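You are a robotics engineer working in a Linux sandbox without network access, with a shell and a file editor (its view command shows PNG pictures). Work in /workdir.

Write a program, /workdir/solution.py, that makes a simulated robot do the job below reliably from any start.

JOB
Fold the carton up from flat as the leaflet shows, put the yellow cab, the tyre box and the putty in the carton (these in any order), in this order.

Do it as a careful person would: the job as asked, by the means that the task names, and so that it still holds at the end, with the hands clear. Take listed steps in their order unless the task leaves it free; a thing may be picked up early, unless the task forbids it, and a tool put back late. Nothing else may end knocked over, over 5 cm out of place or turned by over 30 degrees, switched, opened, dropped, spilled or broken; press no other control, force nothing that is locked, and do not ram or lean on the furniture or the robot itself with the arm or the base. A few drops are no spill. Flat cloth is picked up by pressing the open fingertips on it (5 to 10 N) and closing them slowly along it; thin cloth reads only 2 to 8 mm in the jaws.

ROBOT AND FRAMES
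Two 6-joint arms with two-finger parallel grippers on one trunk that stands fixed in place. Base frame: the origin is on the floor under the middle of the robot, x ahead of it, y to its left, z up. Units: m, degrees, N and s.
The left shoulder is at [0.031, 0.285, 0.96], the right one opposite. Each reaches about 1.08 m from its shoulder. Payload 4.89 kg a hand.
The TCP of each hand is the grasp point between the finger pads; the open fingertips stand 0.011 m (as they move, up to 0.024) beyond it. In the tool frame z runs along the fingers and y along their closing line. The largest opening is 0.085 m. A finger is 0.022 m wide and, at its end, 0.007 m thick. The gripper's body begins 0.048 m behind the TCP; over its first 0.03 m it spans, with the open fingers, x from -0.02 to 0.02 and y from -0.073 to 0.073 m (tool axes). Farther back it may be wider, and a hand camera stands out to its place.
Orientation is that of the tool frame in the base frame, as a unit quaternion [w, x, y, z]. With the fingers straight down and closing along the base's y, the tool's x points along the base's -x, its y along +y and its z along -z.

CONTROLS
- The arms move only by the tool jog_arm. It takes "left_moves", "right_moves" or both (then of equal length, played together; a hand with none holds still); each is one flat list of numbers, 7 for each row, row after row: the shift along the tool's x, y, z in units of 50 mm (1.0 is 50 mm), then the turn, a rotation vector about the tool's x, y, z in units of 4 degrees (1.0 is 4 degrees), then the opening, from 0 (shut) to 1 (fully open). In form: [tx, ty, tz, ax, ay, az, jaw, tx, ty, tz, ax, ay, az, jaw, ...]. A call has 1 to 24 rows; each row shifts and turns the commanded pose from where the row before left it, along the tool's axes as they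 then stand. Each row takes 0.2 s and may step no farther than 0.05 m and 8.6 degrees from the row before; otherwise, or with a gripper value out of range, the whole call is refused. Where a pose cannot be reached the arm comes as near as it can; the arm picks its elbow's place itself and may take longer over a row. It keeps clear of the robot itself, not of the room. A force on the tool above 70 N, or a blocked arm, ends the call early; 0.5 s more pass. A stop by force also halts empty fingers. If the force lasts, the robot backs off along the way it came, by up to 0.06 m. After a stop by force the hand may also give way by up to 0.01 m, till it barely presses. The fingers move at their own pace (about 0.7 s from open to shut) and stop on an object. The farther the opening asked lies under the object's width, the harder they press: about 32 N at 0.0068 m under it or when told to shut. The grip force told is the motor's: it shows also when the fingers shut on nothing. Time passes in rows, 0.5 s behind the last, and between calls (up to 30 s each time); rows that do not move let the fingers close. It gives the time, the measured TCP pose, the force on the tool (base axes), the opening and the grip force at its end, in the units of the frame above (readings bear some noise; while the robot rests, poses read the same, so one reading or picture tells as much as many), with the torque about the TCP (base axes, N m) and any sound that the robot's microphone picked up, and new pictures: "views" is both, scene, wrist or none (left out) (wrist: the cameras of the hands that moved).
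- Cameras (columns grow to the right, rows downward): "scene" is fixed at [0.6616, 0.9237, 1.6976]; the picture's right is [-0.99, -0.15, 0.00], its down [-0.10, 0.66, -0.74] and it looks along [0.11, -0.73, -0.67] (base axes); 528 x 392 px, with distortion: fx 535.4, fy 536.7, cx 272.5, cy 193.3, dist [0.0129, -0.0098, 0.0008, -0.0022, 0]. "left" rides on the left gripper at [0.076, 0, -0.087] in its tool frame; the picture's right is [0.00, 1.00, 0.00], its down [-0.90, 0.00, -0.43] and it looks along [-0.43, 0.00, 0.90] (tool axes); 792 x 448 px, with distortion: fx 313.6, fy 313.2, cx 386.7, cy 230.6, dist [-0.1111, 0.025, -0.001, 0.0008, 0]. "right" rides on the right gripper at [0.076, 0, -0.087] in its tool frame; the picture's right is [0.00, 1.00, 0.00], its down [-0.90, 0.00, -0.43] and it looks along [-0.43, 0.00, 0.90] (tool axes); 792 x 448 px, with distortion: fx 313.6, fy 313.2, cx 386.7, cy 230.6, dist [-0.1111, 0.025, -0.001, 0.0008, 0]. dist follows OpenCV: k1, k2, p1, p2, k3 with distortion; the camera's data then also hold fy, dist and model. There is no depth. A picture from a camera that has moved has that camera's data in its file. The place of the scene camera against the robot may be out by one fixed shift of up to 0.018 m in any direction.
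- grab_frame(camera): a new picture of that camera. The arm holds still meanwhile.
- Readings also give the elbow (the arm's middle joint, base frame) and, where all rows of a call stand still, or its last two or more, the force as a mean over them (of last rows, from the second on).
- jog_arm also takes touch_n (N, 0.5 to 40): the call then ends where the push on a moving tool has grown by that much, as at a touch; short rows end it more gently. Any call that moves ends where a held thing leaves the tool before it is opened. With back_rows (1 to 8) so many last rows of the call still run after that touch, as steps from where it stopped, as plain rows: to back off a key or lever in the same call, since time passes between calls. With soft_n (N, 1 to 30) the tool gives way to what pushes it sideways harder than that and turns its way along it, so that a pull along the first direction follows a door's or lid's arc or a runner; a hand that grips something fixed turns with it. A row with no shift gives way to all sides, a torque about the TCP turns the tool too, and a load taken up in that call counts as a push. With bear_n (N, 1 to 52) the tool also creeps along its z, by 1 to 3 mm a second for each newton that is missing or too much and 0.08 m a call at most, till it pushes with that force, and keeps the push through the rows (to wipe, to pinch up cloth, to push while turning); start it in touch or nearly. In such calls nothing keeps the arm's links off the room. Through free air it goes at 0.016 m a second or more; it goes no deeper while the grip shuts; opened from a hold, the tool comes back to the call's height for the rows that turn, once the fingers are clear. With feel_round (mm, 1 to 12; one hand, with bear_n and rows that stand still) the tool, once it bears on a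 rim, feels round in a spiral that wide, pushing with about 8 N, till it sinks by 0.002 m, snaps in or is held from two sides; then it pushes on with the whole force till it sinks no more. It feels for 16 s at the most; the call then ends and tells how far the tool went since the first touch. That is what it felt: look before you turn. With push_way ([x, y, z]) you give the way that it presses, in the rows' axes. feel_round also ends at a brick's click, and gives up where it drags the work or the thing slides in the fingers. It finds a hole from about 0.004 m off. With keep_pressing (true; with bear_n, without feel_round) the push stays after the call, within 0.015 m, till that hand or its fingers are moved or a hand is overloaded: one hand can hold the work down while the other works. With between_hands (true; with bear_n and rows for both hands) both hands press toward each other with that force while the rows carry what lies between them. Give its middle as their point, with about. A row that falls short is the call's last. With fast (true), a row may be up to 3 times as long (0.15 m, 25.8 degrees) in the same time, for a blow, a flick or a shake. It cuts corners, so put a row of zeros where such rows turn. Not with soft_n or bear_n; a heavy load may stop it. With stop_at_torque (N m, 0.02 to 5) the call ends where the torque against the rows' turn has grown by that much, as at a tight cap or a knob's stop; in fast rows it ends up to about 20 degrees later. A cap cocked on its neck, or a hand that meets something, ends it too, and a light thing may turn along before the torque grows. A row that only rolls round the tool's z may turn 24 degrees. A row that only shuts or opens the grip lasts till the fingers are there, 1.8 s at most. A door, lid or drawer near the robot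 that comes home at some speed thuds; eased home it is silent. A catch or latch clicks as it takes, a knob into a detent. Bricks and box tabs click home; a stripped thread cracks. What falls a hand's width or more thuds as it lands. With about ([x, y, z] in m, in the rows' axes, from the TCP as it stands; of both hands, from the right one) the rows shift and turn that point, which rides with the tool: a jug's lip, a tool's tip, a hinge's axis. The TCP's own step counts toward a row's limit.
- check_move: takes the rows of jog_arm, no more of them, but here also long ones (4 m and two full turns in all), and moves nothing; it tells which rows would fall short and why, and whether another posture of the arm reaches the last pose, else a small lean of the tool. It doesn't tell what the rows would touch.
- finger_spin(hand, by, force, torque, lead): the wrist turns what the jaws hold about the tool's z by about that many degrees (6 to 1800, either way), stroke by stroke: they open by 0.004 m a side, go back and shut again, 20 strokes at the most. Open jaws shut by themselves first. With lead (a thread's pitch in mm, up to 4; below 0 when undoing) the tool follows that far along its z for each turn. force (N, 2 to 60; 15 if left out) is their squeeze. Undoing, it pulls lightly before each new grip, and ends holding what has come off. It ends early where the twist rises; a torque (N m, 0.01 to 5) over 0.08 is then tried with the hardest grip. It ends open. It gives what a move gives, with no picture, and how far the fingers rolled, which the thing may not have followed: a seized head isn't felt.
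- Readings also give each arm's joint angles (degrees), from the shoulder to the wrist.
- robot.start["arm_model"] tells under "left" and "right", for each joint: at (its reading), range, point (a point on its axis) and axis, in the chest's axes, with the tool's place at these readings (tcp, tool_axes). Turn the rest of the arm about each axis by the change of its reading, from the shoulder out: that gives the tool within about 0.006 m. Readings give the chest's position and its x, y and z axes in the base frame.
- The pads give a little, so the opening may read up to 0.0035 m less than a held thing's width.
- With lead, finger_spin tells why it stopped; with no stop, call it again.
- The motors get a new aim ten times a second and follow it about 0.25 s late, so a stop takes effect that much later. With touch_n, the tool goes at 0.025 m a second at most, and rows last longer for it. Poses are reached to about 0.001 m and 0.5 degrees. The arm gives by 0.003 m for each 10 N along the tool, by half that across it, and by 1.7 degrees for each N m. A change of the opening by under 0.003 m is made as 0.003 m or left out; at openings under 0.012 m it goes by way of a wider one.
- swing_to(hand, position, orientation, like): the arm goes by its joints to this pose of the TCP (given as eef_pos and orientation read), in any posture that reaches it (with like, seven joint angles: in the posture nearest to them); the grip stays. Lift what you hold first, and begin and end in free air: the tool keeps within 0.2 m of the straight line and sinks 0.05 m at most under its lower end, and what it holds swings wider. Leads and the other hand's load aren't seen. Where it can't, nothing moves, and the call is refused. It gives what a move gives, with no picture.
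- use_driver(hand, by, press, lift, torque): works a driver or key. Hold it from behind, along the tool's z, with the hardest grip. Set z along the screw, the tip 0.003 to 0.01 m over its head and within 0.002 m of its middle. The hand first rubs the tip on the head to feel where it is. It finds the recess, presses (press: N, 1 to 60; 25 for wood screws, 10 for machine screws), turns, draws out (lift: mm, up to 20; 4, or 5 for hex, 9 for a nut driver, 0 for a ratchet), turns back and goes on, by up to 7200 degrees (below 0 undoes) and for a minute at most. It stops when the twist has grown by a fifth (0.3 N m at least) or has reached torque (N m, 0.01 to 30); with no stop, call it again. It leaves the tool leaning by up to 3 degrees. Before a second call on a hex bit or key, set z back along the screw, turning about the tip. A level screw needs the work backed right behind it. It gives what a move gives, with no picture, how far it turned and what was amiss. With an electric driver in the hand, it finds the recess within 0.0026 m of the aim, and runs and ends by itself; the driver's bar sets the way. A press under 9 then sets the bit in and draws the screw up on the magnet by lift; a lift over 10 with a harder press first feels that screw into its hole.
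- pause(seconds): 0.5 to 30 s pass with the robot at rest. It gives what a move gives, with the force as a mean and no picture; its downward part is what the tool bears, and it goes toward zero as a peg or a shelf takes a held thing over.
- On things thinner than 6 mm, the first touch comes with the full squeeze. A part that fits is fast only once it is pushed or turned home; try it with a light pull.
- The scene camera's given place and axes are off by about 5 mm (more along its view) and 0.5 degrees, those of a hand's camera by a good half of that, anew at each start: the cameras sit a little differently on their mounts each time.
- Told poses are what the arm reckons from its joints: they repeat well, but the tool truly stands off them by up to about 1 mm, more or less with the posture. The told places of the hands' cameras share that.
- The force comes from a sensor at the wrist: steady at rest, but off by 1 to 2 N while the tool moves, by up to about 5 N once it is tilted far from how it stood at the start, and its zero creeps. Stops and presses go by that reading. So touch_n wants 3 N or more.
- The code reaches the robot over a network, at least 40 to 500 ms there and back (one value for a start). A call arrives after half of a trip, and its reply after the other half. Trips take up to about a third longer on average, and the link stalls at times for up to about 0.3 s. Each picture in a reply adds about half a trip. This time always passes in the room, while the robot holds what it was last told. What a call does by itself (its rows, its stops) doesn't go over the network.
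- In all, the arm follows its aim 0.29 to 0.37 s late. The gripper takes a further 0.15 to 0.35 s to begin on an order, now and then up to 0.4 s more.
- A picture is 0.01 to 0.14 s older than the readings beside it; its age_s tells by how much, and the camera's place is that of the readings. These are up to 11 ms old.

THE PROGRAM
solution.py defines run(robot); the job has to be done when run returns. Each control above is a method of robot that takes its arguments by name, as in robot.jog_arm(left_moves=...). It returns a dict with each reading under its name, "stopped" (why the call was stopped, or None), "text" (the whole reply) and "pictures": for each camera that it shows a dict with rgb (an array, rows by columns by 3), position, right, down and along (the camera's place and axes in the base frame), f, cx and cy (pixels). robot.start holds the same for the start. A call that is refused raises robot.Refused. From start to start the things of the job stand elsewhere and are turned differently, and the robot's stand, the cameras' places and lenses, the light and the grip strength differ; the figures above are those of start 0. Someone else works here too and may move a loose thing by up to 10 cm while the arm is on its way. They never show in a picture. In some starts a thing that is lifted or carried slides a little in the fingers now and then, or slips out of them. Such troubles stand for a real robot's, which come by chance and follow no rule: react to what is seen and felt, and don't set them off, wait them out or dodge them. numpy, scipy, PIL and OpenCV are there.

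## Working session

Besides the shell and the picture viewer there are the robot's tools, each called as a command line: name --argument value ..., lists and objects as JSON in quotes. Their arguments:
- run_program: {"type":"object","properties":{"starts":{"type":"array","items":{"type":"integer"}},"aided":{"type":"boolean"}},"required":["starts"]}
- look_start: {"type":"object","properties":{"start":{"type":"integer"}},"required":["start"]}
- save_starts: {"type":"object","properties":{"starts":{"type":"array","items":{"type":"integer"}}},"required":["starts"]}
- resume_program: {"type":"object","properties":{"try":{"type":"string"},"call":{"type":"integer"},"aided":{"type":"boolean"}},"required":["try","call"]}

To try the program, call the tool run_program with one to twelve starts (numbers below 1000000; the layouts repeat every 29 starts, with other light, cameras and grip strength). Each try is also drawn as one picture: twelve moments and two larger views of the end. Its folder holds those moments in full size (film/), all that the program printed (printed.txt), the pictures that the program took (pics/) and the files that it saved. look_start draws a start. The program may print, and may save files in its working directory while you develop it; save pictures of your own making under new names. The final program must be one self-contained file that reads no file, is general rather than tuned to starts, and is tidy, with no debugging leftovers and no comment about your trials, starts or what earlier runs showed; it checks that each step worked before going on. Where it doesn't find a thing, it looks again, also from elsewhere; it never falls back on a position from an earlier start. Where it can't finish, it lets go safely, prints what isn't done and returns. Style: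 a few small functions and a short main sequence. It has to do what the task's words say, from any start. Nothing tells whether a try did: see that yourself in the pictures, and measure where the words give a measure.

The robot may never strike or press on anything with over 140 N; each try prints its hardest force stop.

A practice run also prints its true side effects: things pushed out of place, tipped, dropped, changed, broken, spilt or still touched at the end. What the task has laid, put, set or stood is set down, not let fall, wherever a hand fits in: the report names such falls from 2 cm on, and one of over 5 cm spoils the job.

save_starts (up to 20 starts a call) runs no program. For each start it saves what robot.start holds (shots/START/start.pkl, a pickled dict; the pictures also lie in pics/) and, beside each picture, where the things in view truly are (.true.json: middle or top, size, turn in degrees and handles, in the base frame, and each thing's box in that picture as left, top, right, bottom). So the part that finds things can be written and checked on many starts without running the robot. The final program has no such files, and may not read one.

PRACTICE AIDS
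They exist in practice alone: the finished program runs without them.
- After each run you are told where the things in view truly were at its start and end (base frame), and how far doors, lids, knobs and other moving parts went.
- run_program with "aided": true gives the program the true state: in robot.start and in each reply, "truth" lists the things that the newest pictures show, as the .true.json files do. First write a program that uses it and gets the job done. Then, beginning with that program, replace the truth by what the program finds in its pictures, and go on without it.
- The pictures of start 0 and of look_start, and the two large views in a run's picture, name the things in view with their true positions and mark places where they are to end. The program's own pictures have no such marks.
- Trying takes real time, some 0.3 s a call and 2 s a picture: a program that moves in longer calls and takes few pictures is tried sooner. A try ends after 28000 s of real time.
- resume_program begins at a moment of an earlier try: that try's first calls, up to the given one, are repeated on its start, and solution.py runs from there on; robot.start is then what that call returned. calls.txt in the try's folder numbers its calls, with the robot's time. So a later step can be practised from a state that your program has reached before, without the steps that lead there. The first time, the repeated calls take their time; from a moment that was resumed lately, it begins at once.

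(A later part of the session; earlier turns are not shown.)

run_program --starts '[1022,1023,1024,1025,1026,1027,1028,1029,1030]'

```text
start 1022: the program ran to its end; ended at 595 s after 302 calls; force stops 0; side effects: none; picture: runs/047_start1022/film.png
truly, at the start (base frame, m): carton middle [0.789, 0.251, 0.741], turned -85.0 degrees; yellow cab middle [0.797, -0.221, 0.767], turned 151.0 degrees; carton inside top [0.793, 0.251, 0.743], turned -85.0 degrees; tyre box middle [0.871, -0.069, 0.758], turned 143.0 degrees; putty middle [0.765, -0.088, 0.759], turned -48.0 degrees; carton left front ear middle [0.68, 0.376, 0.741], turned to 0.0 degrees (shut 90.0, open 0.0); carton front wall middle [0.691, 0.242, 0.741], turned to 0.0 degrees (shut 90.0, open 0.0); carton left outer wall middle [0.776, 0.39, 0.741], turned to 0.0 degrees (shut 90.0, open 0.0); carton left wall top middle [0.773, 0.425, 0.741], turned to 0.0 degrees (shut 90.0, open 0.0); carton left inner wall middle [0.77, 0.459, 0.741], turned to 0.0 degrees (shut 90.0, open 0.0); carton right front ear middle [0.705, 0.108, 0.741], turned to 0.0 degrees (shut 90.0, open 0.0); carton left back ear middle [0.873, 0.394, 0.741], turned to 0.0 degrees (shut 90.0, open 0.0); carton right inner wall middle [0.808, 0.043, 0.741], turned to 0.0 degrees (shut 90.0, open 0.0); carton right wall top middle [0.805, 0.077, 0.741], turned to 0.0 degrees (shut 90.0, open 0.0); carton back wall middle [0.887, 0.26, 0.741], turned to 0.0 degrees (shut 90.0, open 0.0); carton right outer wall middle [0.802, 0.112, 0.741], turned to 0.0 degrees (shut 90.0, open 0.0)
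truly, at the end (base frame, m): carton middle [0.687, 0.129, 0.741], turned -88.0 degrees; yellow cab middle [0.69, 0.079, 0.77], turned -87.0 degrees; carton inside top [0.691, 0.13, 0.743], turned -88.0 degrees; tyre box middle [0.688, 0.146, 0.761], turned -178.0 degrees; putty middle [0.685, 0.2, 0.762], turned 14.0 degrees; carton right wall top middle [0.692, 0.024, 0.804], turned to 92.7 degrees (shut 90.0, open 0.0); carton right inner wall middle [0.692, 0.028, 0.773], turned to 86.7 degrees (shut 90.0, open 0.0); carton right outer wall middle [0.692, 0.021, 0.773], turned to 89.6 degrees (shut 90.0, open 0.0); carton right back ear middle [0.729, 0.026, 0.772], turned to 89.6 degrees (shut 90.0, open 0.0); carton right front ear middle [0.655, 0.023, 0.772], turned to 89.6 degrees (shut 90.0, open 0.0); carton front wall middle [0.621, 0.126, 0.773], turned to 89.4 degrees (shut 90.0, open 0.0); carton back wall middle [0.754, 0.132, 0.773], turned to 89.2 degrees (shut 90.0, open 0.0); carton left wall top middle [0.683, 0.234, 0.805], turned to 88.1 degrees (shut 90.0, open 0.0); carton left inner wall middle [0.683, 0.231, 0.774], turned to 91.2 degrees (shut 90.0, open 0.0); carton left outer wall middle [0.683, 0.238, 0.773], turned to 89.6 degrees (shut 90.0, open 0.0); carton left front ear middle [0.646, 0.233, 0.772], turned to 89.6 degrees (shut 90.0, open 0.0)
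truly, parts that move: carton left front ear turns from 90 (shut) to 0 (open) degrees: 0 at the start, -0.1 to 141 on the way, 89.6 at the end; carton front wall turns from 90 (shut) to 0 (open) degrees: 0 at the start, 0 to 131.3 on the way, 89.4 at the end; carton left outer wall turns from 90 (shut) to 0 (open) degrees: 0 at the start, 0 to 89.9 on the way, 89.6 at the end; carton left wall top turns from 90 (shut) to 0 (open) degrees: 0 at the start, 0 to 98.3 on the way, 88.1 at the end; carton left inner wall turns from 90 (shut) to 0 (open) degrees: 0 at the start, 0 to 108.8 on the way, 91.2 at the end; carton right front ear turns from 90 (shut) to 0 (open) degrees: 0 at the start, -0.1 to 147 on the way, 89.6 at the end; carton left back ear turns from 90 (shut) to 0 (open) degrees: 0 at the start, -0.8 to 136.5 on the way, 89.6 at the end; carton right inner wall turns from 90 (shut) to 0 (open) degrees: 0 at the start, 0 to 108.5 on the way, 86.7 at the end
The carton is folded, and the cab, the tyre box and the putty are in it.

start 1023: the program ran to its end; ended at 660 s after 299 calls; force stops 0; side effects: none; picture: runs/047_start1023/film.png
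truly, at the start (base frame, m): carton middle [0.798, 0.28, 0.741], turned 73.0 degrees; yellow cab middle [0.824, -0.274, 0.767], turned -52.0 degrees; carton inside top [0.794, 0.281, 0.743], turned 73.0 degrees; tyre box middle [0.714, -0.079, 0.758], turned -79.0 degrees; putty middle [0.871, -0.112, 0.759], turned -132.0 degrees; carton back wall middle [0.704, 0.31, 0.741], turned to 0.0 degrees (shut 90.0, open 0.0); carton left back ear middle [0.665, 0.181, 0.741], turned to 0.0 degrees (shut 90.0, open 0.0); carton right back ear middle [0.746, 0.438, 0.741], turned to 0.0 degrees (shut 90.0, open 0.0); carton left outer wall middle [0.756, 0.147, 0.741], turned to 0.0 degrees (shut 90.0, open 0.0); carton left wall top middle [0.745, 0.113, 0.741], turned to 0.0 degrees (shut 90.0, open 0.0); carton right outer wall middle [0.84, 0.414, 0.741], turned to 0.0 degrees (shut 90.0, open 0.0); carton left inner wall middle [0.735, 0.081, 0.741], turned to 0.0 degrees (shut 90.0, open 0.0); carton right wall top middle [0.85, 0.447, 0.741], turned to 0.0 degrees (shut 90.0, open 0.0); carton right inner wall middle [0.86, 0.48, 0.741], turned to 0.0 degrees (shut 90.0, open 0.0); carton front wall middle [0.891, 0.251, 0.741], turned to 0.0 degrees (shut 90.0, open 0.0)
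truly, at the end (base frame, m): carton middle [0.689, 0.14, 0.741], turned 93.0 degrees; yellow cab middle [0.69, 0.089, 0.77], turned 93.0 degrees; carton inside top [0.685, 0.14, 0.743], turned 93.0 degrees; tyre box middle [0.69, 0.155, 0.761], turned -177.0 degrees; putty middle [0.684, 0.211, 0.762], turned -52.0 degrees; carton left wall top middle [0.694, 0.035, 0.804], turned to 91.8 degrees (shut 90.0, open 0.0); carton left inner wall middle [0.694, 0.039, 0.773], turned to 87.5 degrees (shut 90.0, open 0.0); carton left outer wall middle [0.694, 0.032, 0.773], turned to 89.6 degrees (shut 90.0, open 0.0); carton left back ear middle [0.657, 0.034, 0.772], turned to 89.6 degrees (shut 90.0, open 0.0); carton left front ear middle [0.731, 0.037, 0.772], turned to 89.6 degrees (shut 90.0, open 0.0); carton back wall middle [0.622, 0.137, 0.773], turned to 89.4 degrees (shut 90.0, open 0.0); carton front wall middle [0.756, 0.144, 0.773], turned to 89.2 degrees (shut 90.0, open 0.0); carton right wall top middle [0.684, 0.246, 0.805], turned to 89.7 degrees (shut 90.0, open 0.0); carton right inner wall middle [0.684, 0.242, 0.774], turned to 89.7 degrees (shut 90.0, open 0.0); carton right outer wall middle [0.684, 0.249, 0.773], turned to 89.6 degrees (shut 90.0, open 0.0); carton right back ear middle [0.647, 0.244, 0.772], turned to 89.6 degrees (shut 90.0, open 0.0)
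truly, parts that move: carton back wall turns from 90 (shut) to 0 (open) degrees: 0 at the start, 0 to 130.9 on the way, 89.4 at the end; carton left back ear turns from 90 (shut) to 0 (open) degrees: 0 at the start, -0.1 to 144.4 on the way, 89.6 at the end; carton right back ear turns from 90 (shut) to 0 (open) degrees: 0 at the start, -0.1 to 144 on the way, 89.6 at the end; carton left outer wall turns from 90 (shut) to 0 (open) degrees: 0 at the start, 0 to 96.1 on the way, 89.6 at the end; carton left wall top turns from 90 (shut) to 0 (open) degrees: 0 at the start, 0 to 98.5 on the way, 91.8 at the end; carton right outer wall turns from 90 (shut) to 0 (open) degrees: 0 at the start, 0 to 90.4 on the way, 89.6 at the end; carton left inner wall turns from 90 (shut) to 0 (open) degrees: 0 at the start, 0 to 109.2 on the way, 87.5 at the end; carton right wall top turns from 90 (shut) to 0 (open) degrees: 0 at the start, 0 to 98.3 on the way, 89.7 at the end
The carton is folded, and the cab, the tyre box and the putty are in it.

start 1024: the program ran to its end; ended at 580 s after 269 calls; force stops 0; side effects: none; picture: runs/047_start1024/film.png
truly, at the start (base frame, m): carton middle [0.761, 0.04, 0.741], turned -85.0 degrees; yellow cab middle [0.935, -0.376, 0.767], turned 93.0 degrees; carton inside top [0.765, 0.04, 0.743], turned -85.0 degrees; tyre box middle [0.698, -0.318, 0.758], turned -69.0 degrees; putty middle [0.895, -0.157, 0.759], turned 13.0 degrees; carton left front ear middle [0.653, 0.166, 0.741], turned to 0.0 degrees (shut 90.0, open 0.0); carton left wall top middle [0.747, 0.214, 0.741], turned to 0.0 degrees (shut 90.0, open 0.0); carton left inner wall middle [0.744, 0.248, 0.741], turned to 0.0 degrees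 (shut 90.0, open 0.0); carton left outer wall middle [0.749, 0.179, 0.741], turned to 0.0 degrees (shut 90.0, open 0.0); carton left back ear middle [0.846, 0.182, 0.741], turned to 0.0 degrees (shut 90.0, open 0.0); carton front wall middle [0.663, 0.031, 0.741], turned to 0.0 degrees (shut 90.0, open 0.0); carton right inner wall middle [0.778, -0.169, 0.741], turned to 0.0 degrees (shut 90.0, open 0.0); carton right wall top middle [0.775, -0.135, 0.741], turned to 0.0 degrees (shut 90.0, open 0.0); carton right front ear middle [0.676, -0.103, 0.741], turned to 0.0 degrees (shut 90.0, open 0.0); carton back wall middle [0.859, 0.048, 0.741], turned to 0.0 degrees (shut 90.0, open 0.0); carton right outer wall middle [0.772, -0.1, 0.741], turned to 0.0 degrees (shut 90.0, open 0.0)
truly, at the end (base frame, m): carton middle [0.688, 0.135, 0.741], turned -88.0 degrees; yellow cab middle [0.688, 0.078, 0.77], turned -88.0 degrees; carton inside top [0.692, 0.136, 0.743], turned -88.0 degrees; tyre box middle [0.688, 0.15, 0.761], turned 1.0 degrees; putty middle [0.684, 0.206, 0.762], turned 77.0 degrees; carton right wall top middle [0.692, 0.03, 0.805], turned to 90.1 degrees (shut 90.0, open 0.0); carton right inner wall middle [0.691, 0.034, 0.773], turned to 89.3 degrees (shut 90.0, open 0.0); carton right outer wall middle [0.692, 0.027, 0.773], turned to 89.6 degrees (shut 90.0, open 0.0); carton right front ear middle [0.655, 0.029, 0.772], turned to 89.6 degrees (shut 90.0, open 0.0); carton front wall middle [0.621, 0.133, 0.773], turned to 89.2 degrees (shut 90.0, open 0.0); carton back wall middle [0.755, 0.138, 0.773], turned to 89.2 degrees (shut 90.0, open 0.0); carton left wall top middle [0.684, 0.241, 0.804], turned to 90.7 degrees (shut 90.0, open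 0.0); carton left inner wall middle [0.684, 0.237, 0.773], turned to 88.7 degrees (shut 90.0, open 0.0); carton left outer wall middle [0.684, 0.244, 0.773], turned to 89.6 degrees (shut 90.0, open 0.0); carton left front ear middle [0.647, 0.239, 0.772], turned to 89.6 degrees (shut 90.0, open 0.0); leaflet middle [1.084, 0.14, 0.873], turned -70.0 degrees
truly, parts that move: carton left front ear turns from 90 (shut) to 0 (open) degrees: 0 at the start, -0.1 to 144.2 on the way, 89.6 at the end; carton left wall top turns from 90 (shut) to 0 (open) degrees: 0 at the start, -0.3 to 98.3 on the way, 90.7 at the end; carton left inner wall turns from 90 (shut) to 0 (open) degrees: 0 at the start, 0 to 103.6 on the way, 88.7 at the end; carton left outer wall turns from 90 (shut) to 0 (open) degrees: 0 at the start, 0 to 89.7 on the way, 89.6 at the end; carton left back ear turns from 90 (shut) to 0 (open) degrees: 0 at the start, -1.7 to 137.3 on the way, 89.6 at the end; carton front wall turns from 90 (shut) to 0 (open) degrees: 0 at the start, 0 to 131.4 on the way, 89.2 at the end; carton right inner wall turns from 90 (shut) to 0 (open) degrees: 0 at the start, 0 to 108.8 on the way, 89.3 at the end; carton right wall top turns from 90 (shut) to 0 (open) degrees: 0 at the start, 0 to 99.2 on the way, 90.1 at the end
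The carton is folded, and the cab, the tyre box and the putty are in it.

start 1025: the program ran to its end; ended at 775 s after 300 calls; force stops 0; side effects: none; picture: runs/047_start1025/film.png
truly, at the start (base frame, m): carton middle [0.814, 0.167, 0.741], turned 94.0 degrees; yellow cab middle [1.016, 0.0, 0.767], turned 86.0 degrees; carton inside top [0.81, 0.167, 0.743], turned 94.0 degrees; tyre box middle [0.879, -0.135, 0.758], turned -117.0 degrees; putty middle [0.992, -0.267, 0.759], turned -104.0 degrees; carton right back ear middle [0.708, 0.295, 0.741], turned to 0.0 degrees (shut 90.0, open 0.0); carton right wall top middle [0.802, 0.342, 0.741], turned to 0.0 degrees (shut 90.0, open 0.0); carton right outer wall middle [0.805, 0.307, 0.741], turned to 0.0 degrees (shut 90.0, open 0.0); carton right inner wall middle [0.8, 0.376, 0.741], turned to 0.0 degrees (shut 90.0, open 0.0); carton back wall middle [0.716, 0.161, 0.741], turned to -0.0 degrees (shut 90.0, open 0.0); carton right front ear middle [0.902, 0.308, 0.741], turned to 0.0 degrees (shut 90.0, open 0.0); carton front wall middle [0.912, 0.173, 0.741], turned to 0.0 degrees (shut 90.0, open 0.0); carton left back ear middle [0.726, 0.026, 0.741], turned to 0.0 degrees (shut 90.0, open 0.0); carton left outer wall middle [0.823, 0.027, 0.741], turned to 0.0 degrees (shut 90.0, open 0.0); carton left inner wall middle [0.828, -0.042, 0.741], turned to 0.0 degrees (shut 90.0, open 0.0)
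truly, at the end (base frame, m): carton middle [0.791, 0.016, 0.741], turned 91.0 degrees; yellow cab middle [0.792, -0.037, 0.77], turned -88.0 degrees; carton inside top [0.787, 0.016, 0.743], turned 91.0 degrees; tyre box middle [0.789, 0.032, 0.761], turned 2.0 degrees; putty middle [0.789, 0.088, 0.762], turned -29.0 degrees; carton left wall top middle [0.793, -0.089, 0.804], turned to 93.9 degrees (shut 90.0, open 0.0); carton left inner wall middle [0.793, -0.085, 0.773], turned to 85.4 degrees (shut 90.0, open 0.0); carton left outer wall middle [0.793, -0.092, 0.773], turned to 89.6 degrees (shut 90.0, open 0.0); carton left back ear middle [0.756, -0.09, 0.772], turned to 89.6 degrees (shut 90.0, open 0.0); carton back wall middle [0.724, 0.014, 0.773], turned to 89.4 degrees (shut 90.0, open 0.0); carton front wall middle [0.857, 0.018, 0.773], turned to 89.2 degrees (shut 90.0, open 0.0); carton right wall top middle [0.788, 0.121, 0.804], turned to 90.6 degrees (shut 90.0, open 0.0); carton right inner wall middle [0.788, 0.117, 0.773], turned to 88.8 degrees (shut 90.0, open 0.0); carton right outer wall middle [0.788, 0.125, 0.773], turned to 89.6 degrees (shut 90.0, open 0.0); carton right back ear middle [0.751, 0.12, 0.772], turned to 89.6 degrees (shut 90.0, open 0.0)
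truly, parts that move: carton right back ear turns from 90 (shut) to 0 (open) degrees: 0 at the start, -0.2 to 141.9 on the way, 89.6 at the end; carton right wall top turns from 90 (shut) to 0 (open) degrees: 0 at the start, 0 to 98.6 on the way, 90.6 at the end; carton right outer wall turns from 90 (shut) to 0 (open) degrees: 0 at the start, 0 to 89.7 on the way, 89.6 at the end; carton right inner wall turns from 90 (shut) to 0 (open) degrees: 0 at the start, 0 to 99.9 on the way, 88.8 at the end; carton back wall turns from 90 (shut) to 0 (open) degrees: -0 at the start, -0 to 131.4 on the way, 89.4 at the end; carton right front ear turns from 90 (shut) to 0 (open) degrees: 0 at the start, -1 to 135.7 on the way, 89.6 at the end; carton front wall turns from 90 (shut) to 0 (open) degrees: 0 at the start, 0 to 134.7 on the way, 89.2 at the end; carton left back ear turns from 90 (shut) to 0 (open) degrees: 0 at the start, -0.2 to 143.8 on the way, 89.6 at the end
The carton is folded, and the cab, the tyre box and the putty are in it.

start 1026: the program ran to its end; ended at 621 s after 278 calls; force stops 0; side effects: none; picture: runs/047_start1026/film.png
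truly, at the start (base frame, m): carton middle [0.787, 0.194, 0.741], turned 101.0 degrees; yellow cab middle [0.894, -0.122, 0.767], turned -179.0 degrees; carton inside top [0.783, 0.193, 0.743], turned 101.0 degrees; tyre box middle [0.748, -0.191, 0.758], turned 2.0 degrees; putty middle [0.897, -0.281, 0.759], turned 80.0 degrees; carton right back ear middle [0.666, 0.307, 0.741], turned to 0.0 degrees (shut 90.0, open 0.0); carton back wall middle [0.69, 0.175, 0.741], turned to 0.0 degrees (shut 90.0, open 0.0); carton right outer wall middle [0.76, 0.331, 0.741], turned to 0.0 degrees (shut 90.0, open 0.0); carton right wall top middle [0.753, 0.365, 0.741], turned to 0.0 degrees (shut 90.0, open 0.0); carton right inner wall middle [0.746, 0.399, 0.741], turned to 0.0 degrees (shut 90.0, open 0.0); carton left back ear middle [0.718, 0.043, 0.741], turned to 0.0 degrees (shut 90.0, open 0.0); carton right front ear middle [0.856, 0.344, 0.741], turned to 0.0 degrees (shut 90.0, open 0.0); carton front wall middle [0.883, 0.212, 0.741], turned to 0.0 degrees (shut 90.0, open 0.0); carton left outer wall middle [0.813, 0.056, 0.741], turned to 0.0 degrees (shut 90.0, open 0.0); carton left wall top middle [0.82, 0.022, 0.741], turned to 0.0 degrees (shut 90.0, open 0.0); carton left inner wall middle [0.827, -0.012, 0.741], turned to 0.0 degrees (shut 90.0, open 0.0)
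truly, at the end (base frame, m): carton middle [0.739, 0.085, 0.741], turned 91.0 degrees; yellow cab middle [0.74, 0.031, 0.77], turned -89.0 degrees; carton inside top [0.735, 0.085, 0.743], turned 91.0 degrees; tyre box middle [0.74, 0.1, 0.761], turned 1.0 degrees; putty middle [0.737, 0.155, 0.762], turned 155.0 degrees; carton left wall top middle [0.742, -0.02, 0.805], turned to 90.1 degrees (shut 90.0, open 0.0); carton left inner wall middle [0.742, -0.016, 0.773], turned to 89.3 degrees (shut 90.0, open 0.0); carton left outer wall middle [0.742, -0.024, 0.773], turned to 89.6 degrees (shut 90.0, open 0.0); carton left back ear middle [0.705, -0.021, 0.772], turned to 89.6 degrees (shut 90.0, open 0.0); carton back wall middle [0.672, 0.083, 0.773], turned to 89.4 degrees (shut 90.0, open 0.0); carton front wall middle [0.806, 0.087, 0.773], turned to 89.2 degrees (shut 90.0, open 0.0); carton right wall top middle [0.737, 0.19, 0.804], turned to 90.6 degrees (shut 90.0, open 0.0); carton right inner wall middle [0.737, 0.186, 0.773], turned to 88.7 degrees (shut 90.0, open 0.0); carton right outer wall middle [0.736, 0.193, 0.773], turned to 89.6 degrees (shut 90.0, open 0.0); carton right back ear middle [0.7, 0.189, 0.772], turned to 89.6 degrees (shut 90.0, open 0.0)
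truly, parts that move: carton right back ear turns from 90 (shut) to 0 (open) degrees: 0 at the start, -0.1 to 146.3 on the way, 89.6 at the end; carton back wall turns from 90 (shut) to 0 (open) degrees: 0 at the start, 0 to 131.7 on the way, 89.4 at the end; carton right outer wall turns from 90 (shut) to 0 (open) degrees: 0 at the start, 0 to 89.7 on the way, 89.6 at the end; carton right wall top turns from 90 (shut) to 0 (open) degrees: 0 at the start, 0 to 98.3 on the way, 90.6 at the end; carton right inner wall turns from 90 (shut) to 0 (open) degrees: 0 at the start, 0 to 99.4 on the way, 88.7 at the end; carton left back ear turns from 90 (shut) to 0 (open) degrees: 0 at the start, -0.1 to 145.9 on the way, 89.6 at the end; carton right front ear turns from 90 (shut) to 0 (open) degrees: 0 at the start, -1.6 to 139.8 on the way, 89.6 at the end; carton front wall turns from 90 (shut) to 0 (open) degrees: 0 at the start, 0 to 135.1 on the way, 89.2 at the end
The carton is folded, and the cab, the tyre box and the putty are in it.

start 1027: the program ran to its end; ended at 585 s after 291 calls; force stops 0; side effects: none; picture: runs/047_start1027/film.png
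truly, at the start (base frame, m): carton middle [0.772, 0.31, 0.741], turned 42.0 degrees; yellow cab middle [0.786, -0.036, 0.767], turned 54.0 degrees; carton inside top [0.769, 0.313, 0.743], turned 42.0 degrees; tyre box middle [0.92, -0.025, 0.758], turned 53.0 degrees; putty middle [0.794, -0.225, 0.759], turned 25.0 degrees; carton left back ear middle [0.607, 0.291, 0.741], turned to 0.0 degrees (shut 90.0, open 0.0); carton back wall middle [0.706, 0.383, 0.741], turned to 0.0 degrees (shut 90.0, open 0.0); carton left outer wall middle [0.668, 0.216, 0.741], turned to 0.0 degrees (shut 90.0, open 0.0); carton left wall top middle [0.642, 0.193, 0.741], turned to 0.0 degrees (shut 90.0, open 0.0); carton left inner wall middle [0.617, 0.17, 0.741], turned to 0.0 degrees (shut 90.0, open 0.0); carton right back ear middle [0.807, 0.472, 0.741], turned to 0.0 degrees (shut 90.0, open 0.0); carton right outer wall middle [0.876, 0.404, 0.741], turned to 0.0 degrees (shut 90.0, open 0.0); carton left front ear middle [0.737, 0.148, 0.741], turned to 0.0 degrees (shut 90.0, open 0.0); carton front wall middle [0.838, 0.237, 0.741], turned to 0.0 degrees (shut 90.0, open 0.0); carton right wall top middle [0.902, 0.427, 0.741], turned to 0.0 degrees (shut 90.0, open 0.0); carton right inner wall middle [0.927, 0.45, 0.741], turned to 0.0 degrees (shut 90.0, open 0.0)
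truly, at the end (base frame, m): carton middle [0.685, 0.138, 0.741], turned 92.0 degrees; yellow cab middle [0.687, 0.086, 0.77], turned 92.0 degrees; carton inside top [0.681, 0.138, 0.743], turned 92.0 degrees; tyre box middle [0.685, 0.154, 0.761], turned 1.0 degrees; putty middle [0.683, 0.208, 0.762], turned 105.0 degrees; carton left wall top middle [0.689, 0.033, 0.804], turned to 93.8 degrees (shut 90.0, open 0.0); carton left inner wall middle [0.689, 0.036, 0.773], turned to 85.5 degrees (shut 90.0, open 0.0); carton left outer wall middle [0.689, 0.029, 0.773], turned to 89.6 degrees (shut 90.0, open 0.0); carton left back ear middle [0.652, 0.031, 0.772], turned to 89.6 degrees (shut 90.0, open 0.0); carton left front ear middle [0.726, 0.034, 0.772], turned to 89.6 degrees (shut 90.0, open 0.0); carton back wall middle [0.618, 0.135, 0.773], turned to 89.4 degrees (shut 90.0, open 0.0); carton front wall middle [0.752, 0.14, 0.773], turned to 89.2 degrees (shut 90.0, open 0.0); carton right wall top middle [0.681, 0.243, 0.804], turned to 90.5 degrees (shut 90.0, open 0.0); carton right inner wall middle [0.681, 0.239, 0.773], turned to 88.8 degrees (shut 90.0, open 0.0); carton right outer wall middle [0.681, 0.246, 0.773], turned to 89.6 degrees (shut 90.0, open 0.0); carton right back ear middle [0.644, 0.242, 0.772], turned to 89.6 degrees (shut 90.0, open 0.0)
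truly, parts that move: carton left back ear turns from 90 (shut) to 0 (open) degrees: 0 at the start, -0.1 to 147.4 on the way, 89.6 at the end; carton back wall turns from 90 (shut) to 0 (open) degrees: 0 at the start, 0 to 132.3 on the way, 89.4 at the end; carton left outer wall turns from 90 (shut) to 0 (open) degrees: 0 at the start, 0 to 96.6 on the way, 89.6 at the end; carton left wall top turns from 90 (shut) to 0 (open) degrees: 0 at the start, -0.1 to 98.3 on the way, 93.8 at the end; carton left inner wall turns from 90 (shut) to 0 (open) degrees: 0 at the start, 0 to 103.7 on the way, 85.5 at the end; carton right back ear turns from 90 (shut) to 0 (open) degrees: 0 at the start, -0.1 to 138.9 on the way, 89.6 at the end; carton right outer wall turns from 90 (shut) to 0 (open) degrees: 0 at the start, 0 to 89.9 on the way, 89.6 at the end; carton left front ear turns from 90 (shut) to 0 (open) degrees: 0 at the start, 0 to 142.4 on the way, 89.6 at the end
The carton is folded, and the cab, the tyre box and the putty are in it.

start 1028: the program ran to its end; ended at 622 s after 309 calls; force stops 0; side effects: none; picture: runs/047_start1028/film.png
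truly, at the start (base frame, m): carton middle [0.845, 0.254, 0.741], turned -105.0 degrees; yellow cab middle [0.694, -0.066, 0.767], turned 64.0 degrees; carton inside top [0.849, 0.253, 0.743], turned -105.0 degrees; tyre box middle [0.843, -0.15, 0.758], turned -21.0 degrees; putty middle [1.031, -0.228, 0.759], turned -155.0 degrees; carton front wall middle [0.75, 0.279, 0.741], turned to 0.0 degrees (shut 90.0, open 0.0); carton right front ear middle [0.716, 0.149, 0.741], turned to 0.0 degrees (shut 90.0, open 0.0); carton left front ear middle [0.787, 0.409, 0.741], turned to 0.0 degrees (shut 90.0, open 0.0); carton right inner wall middle [0.791, 0.052, 0.741], turned to 0.0 degrees (shut 90.0, open 0.0)
truly, at the end (base frame, m): carton middle [0.687, 0.135, 0.741], turned -86.0 degrees; yellow cab middle [0.691, 0.082, 0.77], turned 94.0 degrees; carton inside top [0.691, 0.135, 0.743], turned -86.0 degrees; tyre box middle [0.687, 0.149, 0.761], turned 4.0 degrees; putty middle [0.682, 0.204, 0.762], turned -77.0 degrees; carton right wall top middle [0.694, 0.03, 0.804], turned to 92.8 degrees (shut 90.0, open 0.0); carton right inner wall middle [0.694, 0.033, 0.773], turned to 86.6 degrees (shut 90.0, open 0.0); carton right outer wall middle [0.694, 0.026, 0.773], turned to 89.6 degrees (shut 90.0, open 0.0); carton right back ear middle [0.731, 0.032, 0.772], turned to 89.6 degrees (shut 90.0, open 0.0); carton right front ear middle [0.657, 0.027, 0.772], turned to 89.6 degrees (shut 90.0, open 0.0); carton back wall middle [0.753, 0.139, 0.773], turned to 89.1 degrees (shut 90.0, open 0.0); carton front wall middle [0.62, 0.13, 0.773], turned to 89.4 degrees (shut 90.0, open 0.0); carton left wall top middle [0.68, 0.24, 0.805], turned to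 87.8 degrees (shut 90.0, open 0.0); carton left inner wall middle [0.68, 0.236, 0.774], turned to 91.6 degrees (shut 90.0, open 0.0); carton left outer wall middle [0.679, 0.243, 0.773], turned to 89.6 degrees (shut 90.0, open 0.0); carton left front ear middle [0.643, 0.237, 0.772], turned to 89.6 degrees (shut 90.0, open 0.0)
truly, parts that move: carton front wall turns from 90 (shut) to 0 (open) degrees: 0 at the start, 0 to 132.4 on the way, 89.4 at the end; carton right front ear turns from 90 (shut) to 0 (open) degrees: 0 at the start, -0.1 to 146.1 on the way, 89.6 at the end; carton left front ear turns from 90 (shut) to 0 (open) degrees: 0 at the start, -0.1 to 142.1 on the way, 89.6 at the end; carton right inner wall turns from 90 (shut) to 0 (open) degrees: 0 at the start, 0 to 109 on the way, 86.6 at the end; carton right outer wall turns from 90 (shut) to 0 (open) degrees: 0 at the start, 0 to 96.4 on the way, 89.6 at the end; carton right wall top turns from 90 (shut) to 0 (open) degrees: 0 at the start, 0 to 98.5 on the way, 92.8 at the end; carton left outer wall turns from 90 (shut) to 0 (open) degrees: 0 at the start, 0 to 89.8 on the way, 89.6 at the end; carton back wall turns from 90 (shut) to 0 (open) degrees: 0 at the start, 0 to 133.8 on the way, 89.1 at the end
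The carton is folded, and the cab, the tyre box and the putty are in it.

start 1029: the program ran to its end; ended at 626 s after 299 calls; force stops 0; side effects: none; picture: runs/047_start1029/film.png
truly, at the start (base frame, m): carton middle [0.759, 0.231, 0.741], turned 110.0 degrees; yellow cab middle [0.972, -0.029, 0.767], turned 155.0 degrees; carton inside top [0.756, 0.23, 0.743], turned 110.0 degrees; tyre box middle [0.877, -0.224, 0.758], turned 172.0 degrees; putty middle [0.701, -0.058, 0.759], turned -68.0 degrees; carton right back ear middle [0.623, 0.326, 0.741], turned to 0.0 degrees (shut 90.0, open 0.0); carton right wall top middle [0.701, 0.396, 0.741], turned to 0.0 degrees (shut 90.0, open 0.0); carton right outer wall middle [0.712, 0.363, 0.741], turned to 0.0 degrees (shut 90.0, open 0.0); carton right inner wall middle [0.689, 0.428, 0.741], turned to 0.0 degrees (shut 90.0, open 0.0); carton back wall middle [0.667, 0.198, 0.741], turned to 0.0 degrees (shut 90.0, open 0.0); carton right front ear middle [0.805, 0.391, 0.741], turned to 0.0 degrees (shut 90.0, open 0.0); carton front wall middle [0.852, 0.264, 0.741], turned to 0.0 degrees (shut 90.0, open 0.0); carton left back ear middle [0.714, 0.072, 0.741], turned to 0.0 degrees (shut 90.0, open 0.0); carton left outer wall middle [0.806, 0.099, 0.741], turned to 0.0 degrees (shut 90.0, open 0.0)
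truly, at the end (base frame, m): carton middle [0.689, 0.131, 0.741], turned 92.0 degrees; yellow cab middle [0.69, 0.077, 0.77], turned -88.0 degrees; carton inside top [0.685, 0.131, 0.743], turned 92.0 degrees; tyre box middle [0.69, 0.146, 0.761], turned -178.0 degrees; putty middle [0.686, 0.202, 0.762], turned -8.0 degrees; carton left wall top middle [0.692, 0.026, 0.804], turned to 93.8 degrees (shut 90.0, open 0.0); carton left inner wall middle [0.692, 0.029, 0.773], turned to 85.5 degrees (shut 90.0, open 0.0); carton left outer wall middle [0.692, 0.022, 0.773], turned to 89.6 degrees (shut 90.0, open 0.0); carton left front ear middle [0.729, 0.027, 0.772], turned to 89.6 degrees (shut 90.0, open 0.0); carton left back ear middle [0.655, 0.024, 0.772], turned to 89.6 degrees (shut 90.0, open 0.0); carton front wall middle [0.756, 0.133, 0.773], turned to 89.1 degrees (shut 90.0, open 0.0); carton back wall middle [0.622, 0.128, 0.773], turned to 89.4 degrees (shut 90.0, open 0.0); carton right wall top middle [0.685, 0.236, 0.805], turned to 89.5 degrees (shut 90.0, open 0.0); carton right inner wall middle [0.685, 0.232, 0.774], turned to 89.8 degrees (shut 90.0, open 0.0); carton right outer wall middle [0.685, 0.239, 0.773], turned to 89.6 degrees (shut 90.0, open 0.0); carton right back ear middle [0.648, 0.235, 0.772], turned to 89.6 degrees (shut 90.0, open 0.0)
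truly, parts that move: carton right back ear turns from 90 (shut) to 0 (open) degrees: 0 at the start, -0.1 to 140.3 on the way, 89.6 at the end; carton right wall top turns from 90 (shut) to 0 (open) degrees: 0 at the start, 0 to 98.3 on the way, 89.5 at the end; carton right outer wall turns from 90 (shut) to 0 (open) degrees: 0 at the start, 0 to 89.7 on the way, 89.6 at the end; carton right inner wall turns from 90 (shut) to 0 (open) degrees: 0 at the start, 0 to 102 on the way, 89.8 at the end; carton back wall turns from 90 (shut) to 0 (open) degrees: 0 at the start, 0 to 132.4 on the way, 89.4 at the end; carton right front ear turns from 90 (shut) to 0 (open) degrees: 0 at the start, 0 to 139.8 on the way, 89.6 at the end; carton front wall turns from 90 (shut) to 0 (open) degrees: 0 at the start, 0 to 133.5 on the way, 89.1 at the end; carton left back ear turns from 90 (shut) to 0 (open) degrees: 0 at the start, -0.1 to 143.8 on the way, 89.6 at the end
The carton is folded, and the cab, the tyre box and the putty are in it.

start 1030: the program ran to its end; ended at 604 s after 287 calls; force stops 0; side effects: none; picture: runs/047_start1030/film.png
truly, at the start (base frame, m): carton middle [0.831, 0.168, 0.741], turned -81.0 degrees; yellow cab middle [0.874, -0.211, 0.767], turned 139.0 degrees; carton inside top [0.835, 0.169, 0.743], turned -81.0 degrees; tyre box middle [0.719, -0.142, 0.758], turned -95.0 degrees; putty middle [0.732, -0.263, 0.759], turned -36.0 degrees; carton front wall middle [0.734, 0.153, 0.741], turned to 0.0 degrees (shut 90.0, open 0.0); carton left front ear middle [0.715, 0.287, 0.741], turned to 0.0 degrees (shut 90.0, open 0.0); carton right front ear middle [0.757, 0.02, 0.741], turned to 0.0 degrees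 (shut 90.0, open 0.0); carton left outer wall middle [0.81, 0.307, 0.741], turned to 0.0 degrees (shut 90.0, open 0.0); carton left wall top middle [0.804, 0.341, 0.741], turned to 0.0 degrees (shut 90.0, open 0.0); carton left inner wall middle [0.799, 0.375, 0.741], turned to 0.0 degrees (shut 90.0, open 0.0); carton right outer wall middle [0.853, 0.03, 0.741], turned to 0.0 degrees (shut 90.0, open 0.0); carton right wall top middle [0.858, -0.004, 0.741], turned to 0.0 degrees (shut 90.0, open 0.0); carton back wall middle [0.928, 0.184, 0.741], turned to 0.0 degrees (shut 90.0, open 0.0); carton left back ear middle [0.906, 0.317, 0.741], turned to 0.0 degrees (shut 90.0, open 0.0)
truly, at the end (base frame, m): carton middle [0.737, 0.069, 0.741], turned -87.0 degrees; yellow cab middle [0.739, 0.012, 0.77], turned -87.0 degrees; carton inside top [0.741, 0.07, 0.743], turned -87.0 degrees; tyre box middle [0.739, 0.083, 0.761], turned -177.0 degrees; putty middle [0.736, 0.138, 0.762], turned 44.0 degrees; carton right wall top middle [0.741, -0.036, 0.805], turned to 88.8 degrees (shut 90.0, open 0.0); carton right inner wall middle [0.741, -0.032, 0.774], turned to 90.6 degrees (shut 90.0, open 0.0); carton right outer wall middle [0.742, -0.039, 0.773], turned to 89.6 degrees (shut 90.0, open 0.0); carton right back ear middle [0.778, -0.034, 0.772], turned to 89.6 degrees (shut 90.0, open 0.0); carton right front ear middle [0.705, -0.037, 0.772], turned to 89.6 degrees (shut 90.0, open 0.0); carton back wall middle [0.803, 0.073, 0.773], turned to 89.2 degrees (shut 90.0, open 0.0); carton front wall middle [0.67, 0.066, 0.773], turned to 89.4 degrees (shut 90.0, open 0.0); carton left wall top middle [0.732, 0.175, 0.805], turned to 89.9 degrees (shut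 90.0, open 0.0); carton left inner wall middle [0.732, 0.171, 0.773], turned to 89.5 degrees (shut 90.0, open 0.0); carton left outer wall middle [0.732, 0.178, 0.773], turned to 89.6 degrees (shut 90.0, open 0.0); carton left front ear middle [0.695, 0.173, 0.772], turned to 89.6 degrees (shut 90.0, open 0.0)
truly, parts that move: carton front wall turns from 90 (shut) to 0 (open) degrees: 0 at the start, 0 to 132.5 on the way, 89.4 at the end; carton left front ear turns from 90 (shut) to 0 (open) degrees: 0 at the start, -0.1 to 142.7 on the way, 89.6 at the end; carton right front ear turns from 90 (shut) to 0 (open) degrees: 0 at the start, -0.1 to 145.4 on the way, 89.6 at the end; carton left outer wall turns from 90 (shut) to 0 (open) degrees: 0 at the start, 0 to 89.9 on the way, 89.6 at the end; carton left wall top turns from 90 (shut) to 0 (open) degrees: 0 at the start, 0 to 99 on the way, 89.9 at the end; carton left inner wall turns from 90 (shut) to 0 (open) degrees: 0 at the start, 0 to 107.5 on the way, 89.5 at the end; carton right outer wall turns from 90 (shut) to 0 (open) degrees: 0 at the start, 0 to 96.2 on the way, 89.6 at the end; carton right wall top turns from 90 (shut) to 0 (open) degrees: 0 at the start, 0 to 98.9 on the way, 88.8 at the end
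The carton is folded, and the cab, the tyre box and the putty are in it.
```

```bash
cmp /workdir/solution.py /workdir/work/final_a.py && cmp /workdir/solution.py /workdir/runs/047_start1030/solution.py && echo same; ls /workdir/runs | tail -4
```

```text
same
047_start1027
047_start1028
047_start1029
047_start1030
```

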